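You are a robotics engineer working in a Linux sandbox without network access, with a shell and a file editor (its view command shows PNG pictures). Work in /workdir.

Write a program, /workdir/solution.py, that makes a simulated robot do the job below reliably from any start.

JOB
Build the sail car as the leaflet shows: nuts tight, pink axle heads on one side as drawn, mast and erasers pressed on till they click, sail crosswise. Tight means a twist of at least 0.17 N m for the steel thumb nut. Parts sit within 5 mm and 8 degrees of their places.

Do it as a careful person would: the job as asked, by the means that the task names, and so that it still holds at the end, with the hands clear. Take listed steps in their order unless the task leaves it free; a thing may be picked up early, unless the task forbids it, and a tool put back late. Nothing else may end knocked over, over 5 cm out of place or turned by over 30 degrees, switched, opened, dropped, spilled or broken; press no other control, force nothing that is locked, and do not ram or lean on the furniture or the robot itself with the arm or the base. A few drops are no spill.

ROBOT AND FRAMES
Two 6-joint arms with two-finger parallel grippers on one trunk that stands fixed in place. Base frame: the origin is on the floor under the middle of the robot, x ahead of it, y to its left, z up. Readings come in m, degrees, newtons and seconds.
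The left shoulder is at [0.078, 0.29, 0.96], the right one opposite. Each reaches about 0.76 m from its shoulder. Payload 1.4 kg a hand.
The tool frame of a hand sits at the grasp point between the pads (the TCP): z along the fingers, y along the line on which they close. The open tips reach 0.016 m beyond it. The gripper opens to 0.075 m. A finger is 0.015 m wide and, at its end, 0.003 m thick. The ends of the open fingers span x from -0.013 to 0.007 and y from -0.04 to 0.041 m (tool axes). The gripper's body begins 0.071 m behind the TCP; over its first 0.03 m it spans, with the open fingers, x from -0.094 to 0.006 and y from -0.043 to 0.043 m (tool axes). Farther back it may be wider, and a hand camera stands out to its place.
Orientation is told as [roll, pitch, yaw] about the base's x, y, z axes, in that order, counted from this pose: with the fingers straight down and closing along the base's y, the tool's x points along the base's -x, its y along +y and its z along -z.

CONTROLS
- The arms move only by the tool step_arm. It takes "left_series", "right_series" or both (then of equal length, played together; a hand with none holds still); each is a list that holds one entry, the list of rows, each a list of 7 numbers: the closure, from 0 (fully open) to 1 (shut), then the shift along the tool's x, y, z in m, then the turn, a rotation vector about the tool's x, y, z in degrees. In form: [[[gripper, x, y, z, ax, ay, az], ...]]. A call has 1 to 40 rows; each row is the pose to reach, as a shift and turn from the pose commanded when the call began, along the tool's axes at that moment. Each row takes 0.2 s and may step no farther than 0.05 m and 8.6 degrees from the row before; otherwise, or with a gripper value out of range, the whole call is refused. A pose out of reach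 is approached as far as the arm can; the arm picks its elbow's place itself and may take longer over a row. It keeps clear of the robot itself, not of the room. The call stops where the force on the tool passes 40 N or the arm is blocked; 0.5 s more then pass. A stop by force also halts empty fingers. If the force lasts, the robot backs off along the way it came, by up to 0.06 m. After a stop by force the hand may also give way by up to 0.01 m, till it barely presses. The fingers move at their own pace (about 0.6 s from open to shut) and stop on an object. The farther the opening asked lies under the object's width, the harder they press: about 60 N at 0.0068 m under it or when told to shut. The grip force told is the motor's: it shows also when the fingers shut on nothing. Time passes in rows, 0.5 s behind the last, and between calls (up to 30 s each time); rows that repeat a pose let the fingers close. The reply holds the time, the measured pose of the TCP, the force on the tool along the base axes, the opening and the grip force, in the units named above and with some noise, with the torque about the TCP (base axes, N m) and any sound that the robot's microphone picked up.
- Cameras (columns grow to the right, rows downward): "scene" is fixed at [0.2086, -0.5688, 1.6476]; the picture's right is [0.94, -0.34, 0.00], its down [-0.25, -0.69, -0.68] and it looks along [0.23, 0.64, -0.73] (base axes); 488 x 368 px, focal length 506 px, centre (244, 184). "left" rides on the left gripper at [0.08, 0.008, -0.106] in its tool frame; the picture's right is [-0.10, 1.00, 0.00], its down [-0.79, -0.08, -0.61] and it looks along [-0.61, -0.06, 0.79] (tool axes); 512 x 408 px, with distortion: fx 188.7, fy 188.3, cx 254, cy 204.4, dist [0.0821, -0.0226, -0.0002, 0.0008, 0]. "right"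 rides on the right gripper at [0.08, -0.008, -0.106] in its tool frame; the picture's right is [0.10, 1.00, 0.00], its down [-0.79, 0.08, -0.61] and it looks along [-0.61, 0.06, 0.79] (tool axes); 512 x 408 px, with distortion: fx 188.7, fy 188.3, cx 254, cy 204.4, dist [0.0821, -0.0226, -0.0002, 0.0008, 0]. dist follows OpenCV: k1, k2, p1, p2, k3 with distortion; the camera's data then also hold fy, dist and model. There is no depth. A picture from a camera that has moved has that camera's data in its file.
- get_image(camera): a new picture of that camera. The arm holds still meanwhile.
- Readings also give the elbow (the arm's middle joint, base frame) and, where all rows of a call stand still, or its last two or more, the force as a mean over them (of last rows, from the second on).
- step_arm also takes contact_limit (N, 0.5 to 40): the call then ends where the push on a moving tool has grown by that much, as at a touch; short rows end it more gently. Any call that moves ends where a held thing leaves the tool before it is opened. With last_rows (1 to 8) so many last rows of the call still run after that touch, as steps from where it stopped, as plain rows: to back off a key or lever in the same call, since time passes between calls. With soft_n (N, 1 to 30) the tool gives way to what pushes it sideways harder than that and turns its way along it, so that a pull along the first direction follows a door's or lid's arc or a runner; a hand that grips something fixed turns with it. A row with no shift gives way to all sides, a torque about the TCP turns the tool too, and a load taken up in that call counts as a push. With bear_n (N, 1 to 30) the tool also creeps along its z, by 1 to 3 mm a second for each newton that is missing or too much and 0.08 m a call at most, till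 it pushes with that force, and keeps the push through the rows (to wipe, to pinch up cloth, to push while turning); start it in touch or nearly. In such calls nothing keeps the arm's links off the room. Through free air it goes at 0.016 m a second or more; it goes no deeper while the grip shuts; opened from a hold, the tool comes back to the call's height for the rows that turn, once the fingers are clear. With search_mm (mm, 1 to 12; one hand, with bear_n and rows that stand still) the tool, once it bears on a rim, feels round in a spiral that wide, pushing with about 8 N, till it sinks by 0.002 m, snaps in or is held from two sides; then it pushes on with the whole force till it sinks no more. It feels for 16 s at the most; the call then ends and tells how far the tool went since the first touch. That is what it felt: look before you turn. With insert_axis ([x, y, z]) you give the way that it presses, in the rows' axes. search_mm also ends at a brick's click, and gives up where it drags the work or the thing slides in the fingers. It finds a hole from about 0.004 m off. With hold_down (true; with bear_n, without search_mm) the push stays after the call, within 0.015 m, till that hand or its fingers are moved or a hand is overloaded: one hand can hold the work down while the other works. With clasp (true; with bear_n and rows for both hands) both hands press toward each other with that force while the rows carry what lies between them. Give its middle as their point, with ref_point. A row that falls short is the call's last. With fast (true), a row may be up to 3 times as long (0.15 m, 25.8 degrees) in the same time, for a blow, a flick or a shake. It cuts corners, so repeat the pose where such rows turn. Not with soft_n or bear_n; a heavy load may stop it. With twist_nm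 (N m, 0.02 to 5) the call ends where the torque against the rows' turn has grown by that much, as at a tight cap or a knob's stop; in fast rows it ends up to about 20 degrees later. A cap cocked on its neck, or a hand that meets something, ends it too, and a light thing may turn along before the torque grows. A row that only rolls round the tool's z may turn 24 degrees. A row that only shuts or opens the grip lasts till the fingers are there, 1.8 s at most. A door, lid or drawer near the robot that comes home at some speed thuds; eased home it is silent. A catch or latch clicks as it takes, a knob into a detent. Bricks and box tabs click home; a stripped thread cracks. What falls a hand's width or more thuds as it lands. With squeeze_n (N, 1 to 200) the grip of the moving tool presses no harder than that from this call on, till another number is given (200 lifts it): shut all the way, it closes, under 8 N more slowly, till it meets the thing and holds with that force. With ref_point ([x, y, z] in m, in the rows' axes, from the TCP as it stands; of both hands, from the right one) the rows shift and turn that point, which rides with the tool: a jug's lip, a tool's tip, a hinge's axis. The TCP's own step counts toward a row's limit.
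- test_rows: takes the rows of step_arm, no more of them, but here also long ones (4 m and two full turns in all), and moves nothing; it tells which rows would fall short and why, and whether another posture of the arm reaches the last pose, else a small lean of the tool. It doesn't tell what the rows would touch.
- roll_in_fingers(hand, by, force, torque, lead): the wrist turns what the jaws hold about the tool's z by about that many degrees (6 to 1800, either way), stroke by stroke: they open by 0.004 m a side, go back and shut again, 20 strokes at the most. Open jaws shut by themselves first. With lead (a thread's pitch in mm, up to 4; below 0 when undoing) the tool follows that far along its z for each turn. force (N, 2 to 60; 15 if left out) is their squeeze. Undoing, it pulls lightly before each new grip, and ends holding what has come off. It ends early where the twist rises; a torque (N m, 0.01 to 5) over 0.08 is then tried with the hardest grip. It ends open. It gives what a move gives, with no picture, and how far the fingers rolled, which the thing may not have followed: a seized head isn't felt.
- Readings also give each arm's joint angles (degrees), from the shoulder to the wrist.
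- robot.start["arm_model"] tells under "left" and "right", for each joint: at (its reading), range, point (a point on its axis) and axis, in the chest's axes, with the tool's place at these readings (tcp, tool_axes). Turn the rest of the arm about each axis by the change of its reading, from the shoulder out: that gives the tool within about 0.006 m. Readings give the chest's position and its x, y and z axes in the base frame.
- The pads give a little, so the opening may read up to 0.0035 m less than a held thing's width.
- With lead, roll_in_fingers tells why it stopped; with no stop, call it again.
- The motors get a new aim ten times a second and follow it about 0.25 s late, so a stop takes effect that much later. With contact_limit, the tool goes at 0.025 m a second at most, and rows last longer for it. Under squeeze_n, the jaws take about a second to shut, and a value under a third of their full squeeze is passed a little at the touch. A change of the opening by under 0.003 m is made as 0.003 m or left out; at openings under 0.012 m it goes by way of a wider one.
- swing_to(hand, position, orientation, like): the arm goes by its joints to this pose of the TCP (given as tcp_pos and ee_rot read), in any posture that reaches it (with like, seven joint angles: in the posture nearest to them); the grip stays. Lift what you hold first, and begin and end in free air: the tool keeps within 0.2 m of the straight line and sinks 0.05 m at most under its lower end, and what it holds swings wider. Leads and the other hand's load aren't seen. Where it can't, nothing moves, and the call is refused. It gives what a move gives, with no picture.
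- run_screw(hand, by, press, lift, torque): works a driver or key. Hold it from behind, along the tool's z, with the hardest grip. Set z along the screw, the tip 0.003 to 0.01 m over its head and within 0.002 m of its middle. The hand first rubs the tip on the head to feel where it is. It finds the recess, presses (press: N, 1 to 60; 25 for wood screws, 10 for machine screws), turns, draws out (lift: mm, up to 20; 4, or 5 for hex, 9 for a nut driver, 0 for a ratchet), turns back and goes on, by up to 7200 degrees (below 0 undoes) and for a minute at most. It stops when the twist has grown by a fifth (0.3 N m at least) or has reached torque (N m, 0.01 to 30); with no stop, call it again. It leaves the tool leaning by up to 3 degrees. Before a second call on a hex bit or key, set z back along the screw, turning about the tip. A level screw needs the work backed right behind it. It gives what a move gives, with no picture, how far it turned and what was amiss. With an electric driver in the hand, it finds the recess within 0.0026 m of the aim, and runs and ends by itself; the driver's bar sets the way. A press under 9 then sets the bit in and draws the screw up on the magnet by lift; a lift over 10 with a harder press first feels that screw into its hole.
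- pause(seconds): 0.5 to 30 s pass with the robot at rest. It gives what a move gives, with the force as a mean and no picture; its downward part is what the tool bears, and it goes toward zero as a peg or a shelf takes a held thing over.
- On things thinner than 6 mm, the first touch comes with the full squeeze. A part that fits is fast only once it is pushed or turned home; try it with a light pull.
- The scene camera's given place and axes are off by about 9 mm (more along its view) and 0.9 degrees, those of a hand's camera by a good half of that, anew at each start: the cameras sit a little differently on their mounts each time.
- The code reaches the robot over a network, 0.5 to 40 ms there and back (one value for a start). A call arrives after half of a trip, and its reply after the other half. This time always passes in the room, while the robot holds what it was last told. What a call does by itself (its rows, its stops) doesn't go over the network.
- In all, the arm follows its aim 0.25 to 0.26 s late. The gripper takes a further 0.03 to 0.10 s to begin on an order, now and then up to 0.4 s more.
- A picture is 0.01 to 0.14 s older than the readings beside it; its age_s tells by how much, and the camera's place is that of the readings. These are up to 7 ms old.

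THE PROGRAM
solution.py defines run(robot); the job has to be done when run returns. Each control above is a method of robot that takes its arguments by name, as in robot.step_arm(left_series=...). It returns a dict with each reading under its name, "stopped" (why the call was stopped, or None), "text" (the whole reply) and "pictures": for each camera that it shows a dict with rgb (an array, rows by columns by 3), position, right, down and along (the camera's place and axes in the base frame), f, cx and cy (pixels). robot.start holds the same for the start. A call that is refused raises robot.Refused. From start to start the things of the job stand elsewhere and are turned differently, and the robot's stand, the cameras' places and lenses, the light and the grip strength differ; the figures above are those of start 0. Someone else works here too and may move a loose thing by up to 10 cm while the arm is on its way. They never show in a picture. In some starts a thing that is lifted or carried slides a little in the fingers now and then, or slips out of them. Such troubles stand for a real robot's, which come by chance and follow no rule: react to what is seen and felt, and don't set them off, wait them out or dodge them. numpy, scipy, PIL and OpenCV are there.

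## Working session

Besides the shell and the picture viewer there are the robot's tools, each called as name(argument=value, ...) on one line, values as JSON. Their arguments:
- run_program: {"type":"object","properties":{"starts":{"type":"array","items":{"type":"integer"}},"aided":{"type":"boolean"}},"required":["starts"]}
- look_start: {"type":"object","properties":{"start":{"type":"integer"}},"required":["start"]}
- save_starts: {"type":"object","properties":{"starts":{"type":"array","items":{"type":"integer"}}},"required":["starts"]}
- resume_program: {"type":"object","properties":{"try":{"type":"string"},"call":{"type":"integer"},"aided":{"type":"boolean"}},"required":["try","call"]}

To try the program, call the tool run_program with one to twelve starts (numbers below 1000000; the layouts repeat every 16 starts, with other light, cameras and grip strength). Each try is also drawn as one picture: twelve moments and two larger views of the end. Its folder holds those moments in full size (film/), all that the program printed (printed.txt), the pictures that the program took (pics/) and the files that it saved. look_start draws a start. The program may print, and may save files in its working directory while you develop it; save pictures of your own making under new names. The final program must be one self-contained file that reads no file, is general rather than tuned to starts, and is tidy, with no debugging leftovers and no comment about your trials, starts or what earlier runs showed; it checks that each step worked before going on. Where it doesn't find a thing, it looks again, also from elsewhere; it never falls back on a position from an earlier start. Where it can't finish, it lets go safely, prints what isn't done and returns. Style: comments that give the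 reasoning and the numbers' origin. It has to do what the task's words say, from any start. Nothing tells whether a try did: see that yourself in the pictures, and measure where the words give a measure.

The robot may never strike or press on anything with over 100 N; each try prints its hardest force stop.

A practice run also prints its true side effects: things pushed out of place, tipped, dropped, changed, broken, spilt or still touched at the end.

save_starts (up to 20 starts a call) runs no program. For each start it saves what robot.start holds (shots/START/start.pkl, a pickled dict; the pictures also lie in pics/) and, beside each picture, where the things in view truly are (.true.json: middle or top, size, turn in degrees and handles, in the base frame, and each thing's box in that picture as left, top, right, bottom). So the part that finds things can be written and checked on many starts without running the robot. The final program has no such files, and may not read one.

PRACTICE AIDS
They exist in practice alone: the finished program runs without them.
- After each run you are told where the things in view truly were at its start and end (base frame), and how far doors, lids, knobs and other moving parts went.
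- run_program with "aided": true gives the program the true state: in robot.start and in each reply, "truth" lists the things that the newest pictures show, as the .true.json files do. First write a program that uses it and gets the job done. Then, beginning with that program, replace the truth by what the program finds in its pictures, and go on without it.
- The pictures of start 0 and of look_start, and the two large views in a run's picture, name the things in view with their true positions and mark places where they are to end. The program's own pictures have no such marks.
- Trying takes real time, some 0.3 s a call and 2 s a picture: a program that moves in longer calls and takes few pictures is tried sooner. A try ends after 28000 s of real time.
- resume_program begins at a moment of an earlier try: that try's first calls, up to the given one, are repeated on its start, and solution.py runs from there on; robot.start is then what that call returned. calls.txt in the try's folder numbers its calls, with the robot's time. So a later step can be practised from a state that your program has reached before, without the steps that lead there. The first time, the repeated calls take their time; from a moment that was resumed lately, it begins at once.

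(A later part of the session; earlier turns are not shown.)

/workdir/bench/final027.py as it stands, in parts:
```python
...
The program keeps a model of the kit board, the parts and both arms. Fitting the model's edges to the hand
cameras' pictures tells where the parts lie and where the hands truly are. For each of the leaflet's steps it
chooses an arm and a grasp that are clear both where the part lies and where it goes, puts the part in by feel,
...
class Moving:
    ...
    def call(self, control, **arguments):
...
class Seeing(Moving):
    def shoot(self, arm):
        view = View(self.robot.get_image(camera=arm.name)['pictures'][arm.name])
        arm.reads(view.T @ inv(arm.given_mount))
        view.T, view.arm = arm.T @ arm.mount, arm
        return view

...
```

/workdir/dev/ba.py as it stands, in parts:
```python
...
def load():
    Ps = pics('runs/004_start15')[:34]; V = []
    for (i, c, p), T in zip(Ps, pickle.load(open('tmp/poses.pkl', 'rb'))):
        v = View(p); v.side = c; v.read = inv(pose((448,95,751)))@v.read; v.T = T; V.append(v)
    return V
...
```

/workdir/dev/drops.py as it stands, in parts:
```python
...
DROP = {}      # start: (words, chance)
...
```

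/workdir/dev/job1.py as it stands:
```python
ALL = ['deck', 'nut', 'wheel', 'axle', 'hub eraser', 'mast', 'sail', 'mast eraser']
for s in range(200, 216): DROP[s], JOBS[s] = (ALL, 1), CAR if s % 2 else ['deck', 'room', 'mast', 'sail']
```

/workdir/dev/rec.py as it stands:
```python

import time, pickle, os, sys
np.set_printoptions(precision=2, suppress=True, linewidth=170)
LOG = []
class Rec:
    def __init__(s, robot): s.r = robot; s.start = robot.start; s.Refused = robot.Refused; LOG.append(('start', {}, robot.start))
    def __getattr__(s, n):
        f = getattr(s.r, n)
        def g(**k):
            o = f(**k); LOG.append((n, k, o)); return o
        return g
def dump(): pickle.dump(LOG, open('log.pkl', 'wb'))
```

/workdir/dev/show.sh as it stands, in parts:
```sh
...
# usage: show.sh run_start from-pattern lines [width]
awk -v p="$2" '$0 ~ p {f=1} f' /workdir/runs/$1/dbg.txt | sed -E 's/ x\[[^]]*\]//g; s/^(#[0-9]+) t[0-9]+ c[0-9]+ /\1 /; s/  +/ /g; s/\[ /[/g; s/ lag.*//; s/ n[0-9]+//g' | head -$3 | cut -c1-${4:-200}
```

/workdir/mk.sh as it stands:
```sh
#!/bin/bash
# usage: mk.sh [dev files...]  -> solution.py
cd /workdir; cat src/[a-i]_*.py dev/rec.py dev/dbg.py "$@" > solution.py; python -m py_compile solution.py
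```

run_program(starts=[200,201,202,203,204,206], aided=true)

```text
start 200: the program ran to its end; ended at 253 s after 134 calls; force stops 0; side effects: none; picture: runs/028_start200/film.png
truly, at the start (base frame, m): yellow axle pencil middle [0.328, 0.235, 0.768], turned -12.0 degrees; blue car wheel middle [0.448, 0.185, 0.776], turned 0.0 degrees; blue car wheel middle [0.423, -0.195, 0.776], turned 0.0 degrees; yellow axle pencil middle [0.568, 0.235, 0.768], turned -12.0 degrees; blue car wheel middle [0.448, 0.265, 0.776], turned 0.0 degrees; blue car wheel middle [0.423, -0.275, 0.776], turned 0.0 degrees; green car deck middle [0.333, -0.26, 0.763], turned 0.0 degrees; striped card sail middle [0.568, -0.28, 0.788], turned -90.0 degrees; white hub eraser middle [0.498, -0.195, 0.759], turned 90.0 degrees; white hub eraser middle [0.498, -0.275, 0.759], turned 90.0 degrees; steel thumb nut middle [0.303, 0.077, 0.758], turned 132.0 degrees; steel thumb nut middle [0.323, -0.12, 0.758], turned 90.0 degrees; purple mast pencil middle [0.568, -0.175, 0.832], turned -90.0 degrees; orange mast eraser middle [0.546, 0.074, 0.759], turned 158.0 degrees
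truly, at the end (base frame, m): yellow axle pencil middle [0.328, 0.235, 0.768], turned -13.0 degrees; blue car wheel middle [0.448, 0.185, 0.776], turned 0.0 degrees; blue car wheel middle [0.423, -0.195, 0.776], turned 0.0 degrees; yellow axle pencil middle [0.568, 0.235, 0.768], turned -13.0 degrees; blue car wheel middle [0.448, 0.265, 0.776], turned 0.0 degrees; blue car wheel middle [0.423, -0.275, 0.776], turned 0.0 degrees; green car deck middle [0.448, -0.004, 0.787], turned -90.0 degrees; striped card sail middle [0.568, -0.28, 0.788], turned -90.0 degrees; white hub eraser middle [0.498, -0.196, 0.759], turned 90.0 degrees; white hub eraser middle [0.498, -0.275, 0.759], turned 90.0 degrees; steel thumb nut middle [0.303, 0.077, 0.758], turned 132.0 degrees; steel thumb nut middle [0.323, -0.12, 0.758], turned 90.0 degrees; purple mast pencil middle [0.46, -0.146, 0.758], turned -148.0 degrees; orange mast eraser middle [0.449, 0.093, 0.759], turned 150.0 degrees; car chassis middle [0.465, -0.005, 0.784], turned -90.0 degrees; sail car kit board middle [0.448, -0.005, 0.759], turned -90.0 degrees
At the deck: dropped on purpose.
At making room: dropped on purpose.
At the mast: dropped on purpose.
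At the mast: no way to take the mast to its place.
At the mast: no way to take the mast to its place.
At the mast: no way to take the mast to its place.
SKIPPED the mast
END, skipped: ['the mast', 'the mast eraser', 'the sail', 'the sail crosswise']

start 201: the program ran to its end; ended at 1383 s after 473 calls; force stops 0; side effects: none; picture: runs/028_start201/film.png
truly, at the start (base frame, m): yellow axle pencil middle [0.378, 0.285, 0.768], turned -12.0 degrees; blue car wheel middle [0.498, 0.235, 0.776], turned 0.0 degrees; blue car wheel middle [0.473, -0.145, 0.776], turned 0.0 degrees; yellow axle pencil middle [0.618, 0.285, 0.768], turned -12.0 degrees; blue car wheel middle [0.498, 0.315, 0.776], turned 0.0 degrees; blue car wheel middle [0.473, -0.225, 0.776], turned 0.0 degrees; green car deck middle [0.383, -0.21, 0.763], turned 0.0 degrees; striped card sail middle [0.618, -0.23, 0.788], turned -90.0 degrees; white hub eraser middle [0.548, -0.145, 0.759], turned 90.0 degrees; white hub eraser middle [0.548, -0.225, 0.759], turned 90.0 degrees; steel thumb nut middle [0.361, 0.129, 0.758], turned -85.0 degrees; steel thumb nut middle [0.373, 0.01, 0.758], turned 128.0 degrees; purple mast pencil middle [0.618, -0.125, 0.832], turned -90.0 degrees; orange mast eraser middle [0.643, -0.022, 0.759], turned 156.0 degrees
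truly, at the end (base frame, m): blue car wheel middle [0.558, 0.093, 0.777], turned -180.0 degrees; blue car wheel middle [0.558, -0.002, 0.776], turned 1.0 degrees; yellow axle pencil middle [0.618, 0.285, 0.768], turned -13.0 degrees; blue car wheel middle [0.442, 0.093, 0.776], turned -180.0 degrees; blue car wheel middle [0.44, -0.001, 0.776], turned -3.0 degrees; green car deck middle [0.397, -0.152, 0.763], turned -160.0 degrees; striped card sail middle [0.618, -0.23, 0.788], turned -90.0 degrees; white hub eraser middle [0.548, -0.145, 0.759], turned 90.0 degrees; white hub eraser middle [0.548, -0.225, 0.759], turned 90.0 degrees; steel thumb nut middle [0.361, 0.129, 0.758], turned -85.0 degrees; steel thumb nut middle [0.373, 0.01, 0.758], turned 128.0 degrees; purple mast pencil middle [0.618, -0.125, 0.832], turned -90.0 degrees; orange mast eraser middle [0.385, -0.054, 0.759], turned 120.0 degrees; car chassis middle [0.516, 0.045, 0.784], turned -90.0 degrees; sail car kit board middle [0.498, 0.045, 0.759], turned -90.0 degrees
At the deck: dropped on purpose.
At the deck: the deck is nowhere to be seen.
SKIPPED the deck
At making room: dropped on purpose.
At the left front wheel: dropped on purpose.
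At the left rear wheel: dropped on purpose.
At the left rear wheel: no way to take the wheel to its place.
At the right front wheel: dropped on purpose.
At the right rear wheel: dropped on purpose.
END, skipped: ['the deck', 'the front axle', 'the front hub eraser', 'the front nut', 'the rear axle', 'the rear hub eraser', 'the rear nut']

start 202: the program ran to its end; ended at 547 s after 256 calls; force stops 0; side effects: none; picture: runs/028_start202/film.png
truly, at the start (base frame, m): yellow axle pencil middle [0.378, 0.285, 0.768], turned -13.0 degrees; blue car wheel middle [0.498, 0.235, 0.776], turned 0.0 degrees; blue car wheel middle [0.473, -0.145, 0.776], turned 0.0 degrees; yellow axle pencil middle [0.618, 0.285, 0.768], turned -13.0 degrees; blue car wheel middle [0.498, 0.315, 0.776], turned 0.0 degrees; blue car wheel middle [0.473, -0.225, 0.776], turned 0.0 degrees; green car deck middle [0.383, -0.21, 0.763], turned 0.0 degrees; striped card sail middle [0.618, -0.23, 0.788], turned -90.0 degrees; white hub eraser middle [0.548, -0.145, 0.759], turned 90.0 degrees; white hub eraser middle [0.548, -0.225, 0.759], turned 90.0 degrees; steel thumb nut middle [0.373, 0.15, 0.758], turned 90.0 degrees; steel thumb nut middle [0.36, 0.045, 0.758], turned -147.0 degrees; purple mast pencil middle [0.618, -0.125, 0.832], turned -90.0 degrees; orange mast eraser middle [0.573, 0.122, 0.759], turned -32.0 degrees
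truly, at the end (base frame, m): yellow axle pencil middle [0.378, 0.285, 0.768], turned -13.0 degrees; blue car wheel middle [0.498, 0.235, 0.776], turned 0.0 degrees; blue car wheel middle [0.473, -0.145, 0.776], turned 0.0 degrees; yellow axle pencil middle [0.618, 0.285, 0.768], turned -13.0 degrees; blue car wheel middle [0.498, 0.315, 0.776], turned 0.0 degrees; blue car wheel middle [0.473, -0.225, 0.776], turned 0.0 degrees; green car deck middle [0.497, 0.046, 0.787], turned -90.0 degrees; striped card sail middle [0.618, -0.23, 0.788], turned -90.0 degrees; white hub eraser middle [0.548, -0.145, 0.759], turned 90.0 degrees; white hub eraser middle [0.548, -0.225, 0.759], turned 90.0 degrees; steel thumb nut middle [0.373, 0.15, 0.758], turned 90.0 degrees; steel thumb nut middle [0.36, 0.045, 0.758], turned -147.0 degrees; purple mast pencil middle [0.605, -0.019, 0.776], turned -148.0 degrees; orange mast eraser middle [0.508, 0.149, 0.759], turned 60.0 degrees; car chassis middle [0.515, 0.045, 0.784], turned -90.0 degrees; sail car kit board middle [0.498, 0.045, 0.759], turned -90.0 degrees
At the deck: dropped on purpose.
At the deck: the deck sticks on its way.
At making room: dropped on purpose.
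At the mast: dropped on purpose.
At the mast: the mast is nowhere to be seen.
SKIPPED the mast
END, skipped: ['the mast', 'the mast eraser', 'the sail', 'the sail crosswise']

start 203: the program ran to its end; ended at 865 s after 317 calls; force stops 0; side effects: none; picture: runs/028_start203/film.png
truly, at the start (base frame, m): yellow axle pencil middle [0.378, 0.235, 0.768], turned -12.0 degrees; blue car wheel middle [0.498, 0.185, 0.776], turned 0.0 degrees; blue car wheel middle [0.473, -0.195, 0.776], turned 0.0 degrees; yellow axle pencil middle [0.618, 0.235, 0.768], turned -12.0 degrees; blue car wheel middle [0.498, 0.265, 0.776], turned 0.0 degrees; blue car wheel middle [0.473, -0.275, 0.776], turned 0.0 degrees; green car deck middle [0.383, -0.26, 0.763], turned 0.0 degrees; striped card sail middle [0.618, -0.28, 0.788], turned -90.0 degrees; white hub eraser middle [0.548, -0.195, 0.759], turned 90.0 degrees; white hub eraser middle [0.548, -0.275, 0.759], turned 90.0 degrees; steel thumb nut middle [0.362, 0.02, 0.758], turned -104.0 degrees; steel thumb nut middle [0.373, -0.12, 0.758], turned 90.0 degrees; purple mast pencil middle [0.618, -0.175, 0.832], turned -90.0 degrees; orange mast eraser middle [0.521, -0.07, 0.759], turned -7.0 degrees; car chassis middle [0.516, -0.005, 0.784], turned -90.0 degrees; sail car kit board middle [0.498, -0.005, 0.759], turned -90.0 degrees
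truly, at the end (base frame, m): yellow axle pencil middle [0.378, 0.235, 0.768], turned -13.0 degrees; blue car wheel middle [0.55, 0.05, 0.774], turned 61.0 degrees; blue car wheel middle [0.557, -0.052, 0.776], turned 0.0 degrees; yellow axle pencil middle [0.618, 0.235, 0.768], turned -13.0 degrees; blue car wheel middle [0.438, 0.042, 0.776], turned -1.0 degrees; blue car wheel middle [0.438, -0.051, 0.777], turned -2.0 degrees; green car deck middle [0.418, -0.177, 0.761], turned -25.0 degrees; striped card sail middle [0.618, -0.28, 0.788], turned -90.0 degrees; white hub eraser middle [0.548, -0.195, 0.759], turned 90.0 degrees; white hub eraser middle [0.548, -0.275, 0.759], turned 90.0 degrees; steel thumb nut middle [0.362, 0.02, 0.758], turned -104.0 degrees; steel thumb nut middle [0.373, -0.12, 0.758], turned 90.0 degrees; purple mast pencil middle [0.618, -0.175, 0.832], turned -90.0 degrees; orange mast eraser middle [0.368, -0.052, 0.759], turned 30.0 degrees; car chassis middle [0.516, -0.005, 0.784], turned -91.0 degrees; sail car kit board middle [0.498, -0.005, 0.759], turned -90.0 degrees
At the deck: dropped on purpose.
At the deck: no way to take the deck to its place.
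At the deck: no way to take the deck to its place.
At the deck: no way to take the deck to its place.
SKIPPED the deck
At making room: dropped on purpose.
At the left front wheel: dropped on purpose.
At the left front wheel: the wheel is nowhere to be seen.
SKIPPED the left front wheel
At the left rear wheel: dropped on purpose.
At the right front wheel: dropped on purpose.
At the right rear wheel: dropped on purpose.
END, skipped: ['the deck', 'the front axle', 'the front hub eraser', 'the front nut', 'the left front wheel', 'the rear axle', 'the rear hub eraser', 'the rear nut']

start 204: the program ran to its end; ended at 181 s after 102 calls; force stops 0; side effects: none; picture: runs/028_start204/film.png
truly, at the start (base frame, m): yellow axle pencil middle [0.378, 0.335, 0.768], turned -12.0 degrees; blue car wheel middle [0.498, 0.285, 0.776], turned 0.0 degrees; blue car wheel middle [0.473, -0.095, 0.776], turned 0.0 degrees; yellow axle pencil middle [0.618, 0.335, 0.768], turned -12.0 degrees; blue car wheel middle [0.498, 0.365, 0.776], turned 0.0 degrees; blue car wheel middle [0.473, -0.175, 0.776], turned 0.0 degrees; green car deck middle [0.383, -0.16, 0.763], turned 0.0 degrees; striped card sail middle [0.618, -0.18, 0.788], turned -90.0 degrees; white hub eraser middle [0.548, -0.095, 0.759], turned 90.0 degrees; white hub eraser middle [0.548, -0.175, 0.759], turned 90.0 degrees; steel thumb nut middle [0.377, 0.123, 0.758], turned -107.0 degrees; steel thumb nut middle [0.357, 0.022, 0.758], turned -78.0 degrees; purple mast pencil middle [0.618, -0.075, 0.832], turned -90.0 degrees; orange mast eraser middle [0.582, -0.053, 0.759], turned 90.0 degrees; car chassis middle [0.515, 0.095, 0.784], turned -90.0 degrees; sail car kit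 board middle [0.498, 0.095, 0.759], turned -90.0 degrees
truly, at the end (base frame, m): yellow axle pencil middle [0.378, 0.335, 0.768], turned -13.0 degrees; blue car wheel middle [0.496, 0.284, 0.776], turned -1.0 degrees; blue car wheel middle [0.473, -0.095, 0.776], turned 0.0 degrees; yellow axle pencil middle [0.618, 0.335, 0.768], turned -13.0 degrees; blue car wheel middle [0.498, 0.365, 0.776], turned 0.0 degrees; blue car wheel middle [0.473, -0.175, 0.776], turned 0.0 degrees; green car deck middle [0.498, 0.096, 0.787], turned 91.0 degrees; striped card sail middle [0.618, -0.18, 0.788], turned -90.0 degrees; white hub eraser middle [0.548, -0.095, 0.759], turned 90.0 degrees; white hub eraser middle [0.548, -0.175, 0.759], turned 90.0 degrees; steel thumb nut middle [0.377, 0.123, 0.758], turned -107.0 degrees; steel thumb nut middle [0.357, 0.022, 0.758], turned -77.0 degrees; purple mast pencil middle [0.413, 0.34, 0.758], turned 179.0 degrees; orange mast eraser middle [0.582, -0.053, 0.759], turned 90.0 degrees; car chassis middle [0.516, 0.095, 0.784], turned -89.0 degrees; sail car kit board middle [0.498, 0.095, 0.759], turned -90.0 degrees
At the deck: dropped on purpose.
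At the mast: dropped on purpose.
At the mast: something holds the left hand up.
At the mast: no way to take the mast to its place.
At the mast: no way to take the mast to its place.
SKIPPED the mast
END, skipped: ['the mast', 'the mast eraser', 'the sail', 'the sail crosswise']

start 206: the program ran to its end; ended at 564 s after 281 calls; force stops 0; side effects: none; picture: runs/028_start206/film.png
truly, at the start (base frame, m): yellow axle pencil middle [0.328, 0.385, 0.768], turned -13.0 degrees; blue car wheel middle [0.448, 0.335, 0.776], turned 0.0 degrees; blue car wheel middle [0.423, -0.045, 0.776], turned 0.0 degrees; yellow axle pencil middle [0.568, 0.385, 0.768], turned -13.0 degrees; blue car wheel middle [0.448, 0.415, 0.776], turned 0.0 degrees; blue car wheel middle [0.423, -0.125, 0.776], turned 0.0 degrees; green car deck middle [0.333, -0.11, 0.763], turned 0.0 degrees; striped card sail middle [0.568, -0.13, 0.788], turned -90.0 degrees; white hub eraser middle [0.498, -0.045, 0.759], turned 90.0 degrees; white hub eraser middle [0.498, -0.125, 0.759], turned 90.0 degrees; steel thumb nut middle [0.289, 0.176, 0.751], turned -90.0 degrees; steel thumb nut middle [0.325, 0.085, 0.758], turned 7.0 degrees; purple mast pencil middle [0.568, -0.025, 0.832], turned -90.0 degrees; orange mast eraser middle [0.333, 0.141, 0.759], turned 120.0 degrees; car chassis middle [0.465, 0.145, 0.784], turned -90.0 degrees; sail car kit board middle [0.448, 0.145, 0.759], turned -90.0 degrees
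truly, at the end (base frame, m): yellow axle pencil middle [0.328, 0.385, 0.768], turned -13.0 degrees; blue car wheel middle [0.448, 0.335, 0.776], turned 0.0 degrees; blue car wheel middle [0.423, -0.045, 0.776], turned 0.0 degrees; yellow axle pencil middle [0.568, 0.385, 0.768], turned -13.0 degrees; blue car wheel middle [0.448, 0.415, 0.776], turned 0.0 degrees; blue car wheel middle [0.423, -0.125, 0.776], turned 0.0 degrees; green car deck middle [0.449, 0.145, 0.787], turned 90.0 degrees; striped card sail middle [0.552, 0.146, 0.866], turned -91.0 degrees; white hub eraser middle [0.498, -0.045, 0.759], turned 90.0 degrees; white hub eraser middle [0.498, -0.125, 0.759], turned 90.0 degrees; steel thumb nut middle [0.289, 0.176, 0.751], turned -90.0 degrees; steel thumb nut middle [0.325, 0.085, 0.758], turned 7.0 degrees; purple mast pencil middle [0.551, 0.145, 0.849], turned -83.0 degrees; orange mast eraser middle [0.551, 0.145, 0.923], turned -71.0 degrees; car chassis middle [0.466, 0.145, 0.784], turned -90.0 degrees; sail car kit board middle [0.448, 0.145, 0.759], turned -90.0 degrees
At the deck: dropped on purpose.
At the deck: stopped in row 5 (left hand): the held thing left the tool; the commanded pose is now the measured one.
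At the mast: dropped on purpose.
At the sail: dropped on purpose.
At the mast eraser: dropped on purpose.
END, skipped: []
```

```bash
cd /workdir
for s in 200 201 202 203 204 206; do echo "== $s"; grep "DROPPED\|FOUND\|SKIP" -A0 runs/028_start$s/dbg.txt | grep -v "^--" | sed -E 's/ t[0-9]+ c[0-9]+//; s/  +/ /g' | cut -c1-110 | uniq -f1 | head -24; done; for s in 200 202 204; do grep TRUTH runs/028_start$s/dbg.txt | grep pencil | tail -1 | cut -c1-150; done;  for s in 201 203; do grep TRUTH runs/028_start$s/dbg.txt | grep deck | tail -1 | cut -c1-150; done
```

```text
== 200
#11 FOUND nut [-145. 82. 7.] [0. 0. 1.]
#14 FOUND nut [-124.3 -114.6 7.1] [-0.09 -0.04 0.99]
#17 FOUND mast eraser [98. 79. 8.2] [-0.93 0.36 0.08]
#28 DROPPED deck row 2 gap 0.0
#36 FOUND deck [-105.5 -247. 11.8] [ 0. -0.01 1. ]
#67 DROPPED mast eraser row 1 gap 0.0
#76 FOUND mast eraser [84.9 83.7 8.3] [-0.91 0.4 0.07]
#106 DROPPED mast row 3 gap 0.0
#120 FOUND mast [ 12.8 -142.3 8.6] [-0.9 0.42 0.04]
#126 FOUND mast [ 13. -142. 8.] [-0.9 0.44 0. ]
#132 FOUND mast [ 12.4 -141.7 7.9] [-0.89 0.45 -0.01]
#133 SKIPPED the mast
== 201
#11 FOUND nut [-137.1 84.2 7. ] [ 0. -0. 1.]
#13 FOUND nut [-125. -34.8 7. ] [ 0. -0. 1.]
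#16 FOUND mast eraser [144.3 -67.2 8.3] [-0.82 0.57 0. ]
#27 DROPPED deck row 5 gap 0.0
#87 SKIPPED the deck
#122 FOUND wheel [ -21.5 -192.6 25.5] [-0.02 1. 0.01]
#135 DROPPED mast eraser row 3 gap 0.0
#141 FOUND mast eraser [109.9 -88.7 8.3] [-0.8 0.61 -0. ]
#172 DROPPED wheel row 4 gap 0.0
#180 FOUND wheel [88. 74.5 25.5] [ 0.01 -1. 0. ]
#222 DROPPED wheel row 3 gap 0.0
#294 FOUND wheel [61. 48.4 25.6] [-0.02 -1. -0.06]
#346 FOUND wheel [ -1.5 158.8 12.1] [ 0.03 -0.09 1. ]
#372 DROPPED wheel row 5 gap 0.0
#381 FOUND wheel [ 35.3 -67.2 25.5] [-0. -1. -0.]
#422 DROPPED wheel row 1 gap 0.0
#445 FOUND wheel [ -23.9 -221.5 12.5] [ 0.07 -0.09 0.99]
== 202
#11 FOUND nut [-124.2 105.1 7. ] [-0.14 -0.01 0.99]
#19 FOUND nut [-138.2 0.2 7.1] [0. 0. 1.]
#21 FOUND mast eraser [75.3 77. 8.3] [ 0.84 -0.54 -0. ]
#31 DROPPED deck row 2 gap 0.0
#71 FOUND deck [ -91.5 -243.2 4.2] [0. 0. 1.]
#148 DROPPED mast eraser row 5 gap 0.0
#157 FOUND mast eraser [41.9 82.1 8.3] [ 1. -0.06 -0. ]
#183 DROPPED mast row 3 gap 0.0
#255 SKIPPED the mast
== 203
#11 FOUND nut [-125.3 -115. 7.1] [ 0.02 -0.01 1. ]
#14 FOUND nut [-136.2 25.1 7. ] [ 0. -0. 1.]
#17 FOUND mast eraser [ 23.5 -65.8 8.3] [ 0.99 -0.13 -0. ]
#27 DROPPED deck row 5 gap 0.0
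#45 FOUND deck [ -79.4 -169.7 5. ] [0.03 0.07 1. ]
#51 FOUND deck [ -77.7 -171. 4.5] [0.01 0.06 1. ]
#59 FOUND deck [ -78. -172.6 4.2] [0.04 0.01 1. ]
#60 SKIPPED the deck
#69 DROPPED mast eraser row 1 gap 0.0
#77 FOUND mast eraser [ 22. -78.5 8.3] [ 0.97 -0.24 -0. ]
#102 DROPPED wheel row 5 gap 0.0
#168 SKIPPED the left front wheel
#178 DROPPED wheel row 3 gap 0.0
#186 FOUND wheel [ 2.3 213.5 25.5] [ 0.03 -1. -0. ]
#212 DROPPED wheel row 3 gap 0.0
#220 FOUND wheel [ -25.4 -189.9 25.5] [ 0. 1. -0.01]
#249 DROPPED wheel row 4 gap 0.0
#297 FOUND wheel [ -21.2 -233.3 12.6] [0.05 0.08 1. ]
== 204
#11 FOUND nut [-121.2 28.1 7.1] [-0. 0. 1.]
#13 FOUND nut [-141.2 -72.7 7. ] [ 0. -0. 1.]
#16 FOUND mast eraser [ 84. -147.8 8.3] [ 0. 1. -0.]
#31 DROPPED deck row 2 gap 0.0
#39 FOUND deck [-122.3 -250.6 12. ] [-0. -0. 1.]
#72 DROPPED mast row 4 gap 9.4
#96 FOUND mast [-86.1 245. 8.6] [ 0.01 -1. -0.09]
#100 FOUND mast [-85.2 244.7 8.6] [-0.04 -1. 0.04]
#101 SKIPPED the mast
== 206
#11 FOUND nut [-123. -59.9 7. ] [0. 0. 1.]
#13 FOUND nut [-159.3 30.9 -1.1] [-0.73 -0.01 0.68]
#15 FOUND mast eraser [-114.8 -3.2 8.3] [-0.5 0.87 0. ]
#25 DROPPED deck row 1 gap 0.0
#33 FOUND deck [-111.3 -258.2 12. ] [-0. 0.01 1. ]
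#52 FOUND deck [ -95.4 -254.7 4.6] [-0.07 -0. 1. ]
#87 DROPPED mast row 5 gap 0.0
#139 FOUND mast [153.6 -5.7 8.8] [ 0.56 0.83 -0.05]
#186 DROPPED sail row 1 gap 0.8
#194 FOUND sail [ 120.5 -274.9 37.5] [0. 0. 1.]
#243 DROPPED mast eraser row 5 gap 0.0
#255 FOUND mast eraser [-136.7 6.3 8.3] [ 0.98 0.22 -0. ]
#133 t247 c56    TRUTH pencil [  12 -141    7] y-148.0 t92 | eraser [ 1 98  8] y150.0 t90 | chassis [17  0 33] y-90.0 t0
#255 t543 c176    TRUTH pencil [107 -64  25] y-148.0 t75 | eraser [ 10 104   8] y60.0 t90 | chassis [17  0 33] y-90.0 t0
#101 t176 c40    TRUTH pencil [-85 245   7] y179.0 t92 | eraser [  84 -148    8] y90.0 t90 | chassis [18  0 33] y-89.0 t0
#87 t326 c201    TRUTH deck [ -56 -184   26] y-22.0 t60
#60 t165 c83    TRUTH deck [ -80 -172   10] y-25.0 t4
```

```bash
cd /workdir; cat > dev/pv.py <<'EOF'
# usage: pv.py out.png run_start:call[:x0,y0,x1,y1] ...  -> a sheet of hand pictures (the picture taken at or before that call)
import pickle,sys,cv2,numpy as np
ims=[]
for a in sys.argv[2:]:
    p=a.split(':'); log=pickle.load(open(f'/workdir/runs/{p[0]}/log.pkl','rb')); i=int(p[1])
    while not (log[i][0]=='get_image' and log[i][1]['camera']!='scene'): i-=1
    im=np.asarray(log[i][2]['pictures'][log[i][1]['camera']]['rgb'],np.uint8)[...,:3]
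    x0,y0,x1,y1=map(int,p[2].split(',')) if len(p)>2 else (56,0,456,260)
    im=cv2.resize(im[y0:y1,x0:x1],(600,390),interpolation=cv2.INTER_CUBIC); cv2.putText(im,f'{p[0]}:{i}',(5,18),0,0.6,(255,255,0),2); ims.append(im)
ims+=[ims[0]*0]*(len(ims)%2)
cv2.imwrite(sys.argv[1],np.vstack([np.hstack(ims[i:i+2]) for i in range(0,len(ims),2)])[...,::-1])
EOF
for s in 201 202 203; do grep -n "hunt" runs/028_start$s/dbg.txt | sed -E 's/^[0-9]+://; s/ t[0-9]+ c[0-9]+//; s/  +/ /g' | grep -v "nut\|eraser" | awk '{printf "%s | ", $0} END {print ""}' | cut -c1-900; done
```

```text
#33 hunt deck False 0.45 | #35 hunt deck False 0.59 | #37 hunt deck False 0.00 | #39 hunt deck False 0.44 | #41 hunt deck True 0.67 [ -52.5 -184. 4. ] [ 0. -0. 1.] False | #43 hunt deck False 0.52 | #45 hunt deck False 0.00 | #48 hunt deck False 0.30 | #48 hunt wheel False 0.38 | #50 hunt deck False 0.37 | #50 hunt wheel False 0.00 | #52 hunt deck False 0.12 | #52 hunt wheel False 0.58 | #54 hunt deck False 0.00 | #54 hunt wheel False 0.00 | #56 hunt deck False 0.00 | #56 hunt wheel False 0.15 | #58 hunt deck False 0.00 | #58 hunt wheel False 0.00 | #61 hunt deck False 0.49 | #61 hunt wheel True 0.68 [ -19.7 -193.5 25.5] [ 0.07 -1. -0. ] True | #63 hunt deck False 0.58 | #65 hunt deck False 0.39 | #67 hunt deck True 0.83 [ -55.4 -182.9 3.9] [ 0.02 -0.05 1. ] False | #69 hunt deck False 0.50 | #71 hunt deck False 0.38 | #73 hunt deck False 0.00 | #76 hunt deck False 0.45 | #78 hunt deck F
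#37 hunt deck True 0.94 [ -90.3 -242.4 4.2] [-0. -0.01 1. ] False | #39 hunt deck False 0.61 | #41 hunt deck False 0.28 | #43 hunt deck True 0.82 [ -90.1 -244.7 4.1] [-0. 0. 1.] False | #45 hunt deck False 0.59 | #47 hunt deck True 0.65 [ -91.5 -246.1 4.2] [-0.03 -0.08 1. ] False | #49 hunt deck True 0.65 [ -91.5 -243.1 4.2] [0. 0. 1.] True | #51 hunt deck False 0.00 | #53 hunt deck False 0.00 | #56 hunt deck False 0.00 | #58 hunt deck False 0.00 | #60 hunt deck False 0.00 | #62 hunt deck False 0.00 | #64 hunt deck False 0.00 | #66 hunt deck False 0.00 | #69 hunt deck True 0.82 [ -92.1 -243.1 4.2] [-0. -0.01 1. ] False | #71 hunt deck True 0.66 [ -91.5 -243.2 4.2] [0. 0. 1.] True | #189 hunt mast False 0.00 | #191 hunt mast False 0.00 | #194 hunt mast False 0.00 | #196 hunt mast False 0.00 | #199 hunt mast False 0.00 | #201 hunt mast False 0.00 | #203 hunt mast True 0.80 [132.1 -49.4 8.7
#33 hunt deck False 0.00 | #35 hunt deck True 0.97 [ -76.8 -172.6 4.1] [-0. 0. 1.] False | #37 hunt deck False 0.53 | #39 hunt deck False 0.00 | #41 hunt deck False 0.00 | #43 hunt deck True 0.88 [ -78.8 -170.3 4.5] [0.02 0.06 1. ] False | #45 hunt deck True 0.83 [ -79.4 -169.7 5. ] [0.03 0.07 1. ] True | #49 hunt deck True 0.90 [ -76.6 -173. 4.1] [-0. 0.01 1. ] False | #51 hunt deck True 0.80 [ -77.7 -171. 4.5] [0.01 0.06 1. ] True | #55 hunt deck True 0.95 [ -77.5 -173.9 4.1] [-0. 0.01 1. ] False | #57 hunt deck False 0.55 | #59 hunt deck True 1.00 [ -78. -172.6 4.2] [0.04 0.01 1. ] True | #108 hunt wheel False 0.41 | #110 hunt wheel False 0.00 | #113 hunt wheel False 0.00 | #115 hunt wheel False 0.00 | #118 hunt wheel False 0.00 | #120 hunt wheel False 0.00 | #122 hunt wheel False 0.24 | #125 hunt wheel False 0.23 | #128 hunt wheel False 0.00 | #131 hunt wheel False 0.08 | #133 hunt w
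```

```bash
cd /workdir; ls; wc -l src/*.py bench/final027.py; cat mkfinal.sh; cat mk.sh; ls dev
```

```text
__pycache__
bench
dev
mk.sh
mkfinal.sh
pics
runs
shots
solution.py
src
start0
tmp
   107 src/a_head.py
   495 src/b_vision.py
    68 src/c_kin.py
   272 src/d_kit.py
   231 src/e_arm.py
   187 src/f_move.py
   316 src/g_see.py
   376 src/h_handle.py
   634 src/i_build.py
  2678 bench/final027.py
  5364 total
#!/bin/bash
# The final program: src without the two logging hooks.
cd /workdir; cat src/[a-i]_*.py | python -c "
import sys,re
s=sys.stdin.read()
s=re.sub(r'\n\n    def note2?\(self, \*arguments\):\n        pass','',s)
s=re.sub(r'\n *self\.note2?\(.*','',s)
assert 'note' not in s
open('solution.py','w').write(s)"
python -m py_compile solution.py; wc solution.py
#!/bin/bash
# usage: mk.sh [dev files...]  -> solution.py
cd /workdir; cat src/[a-i]_*.py dev/rec.py dev/dbg.py "$@" > solution.py; python -m py_compile solution.py
armfit.py
armfit2.py
ba.py
base.py
bench.py
dbg.py
drops.py
e1.py
e10.py
e11.py
e12.py
e13.py
e2.py
e20.py
e3.py
e4.py
e5.py
e6.py
e7.py
e8.py
e9.py
estat.py
flaws.pkl
full.py
geo.py
job1.py
kin.py
lb.py
lb.sh
lbs.py
lib.py
looks.py
mock.py
pv.py
rec.py
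replay.py
resume.txt
sheet.py
sheet2.py
show.sh
t1.py
t10.py
t11.py
t12.py
t13.py
t2.py
t20.py
t21.py
t22.py
t23.py
t24.py
t25.py
t26.py
t27.py
t28.py
t29.py
t3.py
t30.py
t4.py
t5.py
t6.py
t7.py
t8.py
t9.py
tools.py
wire.py
wire2.py
```

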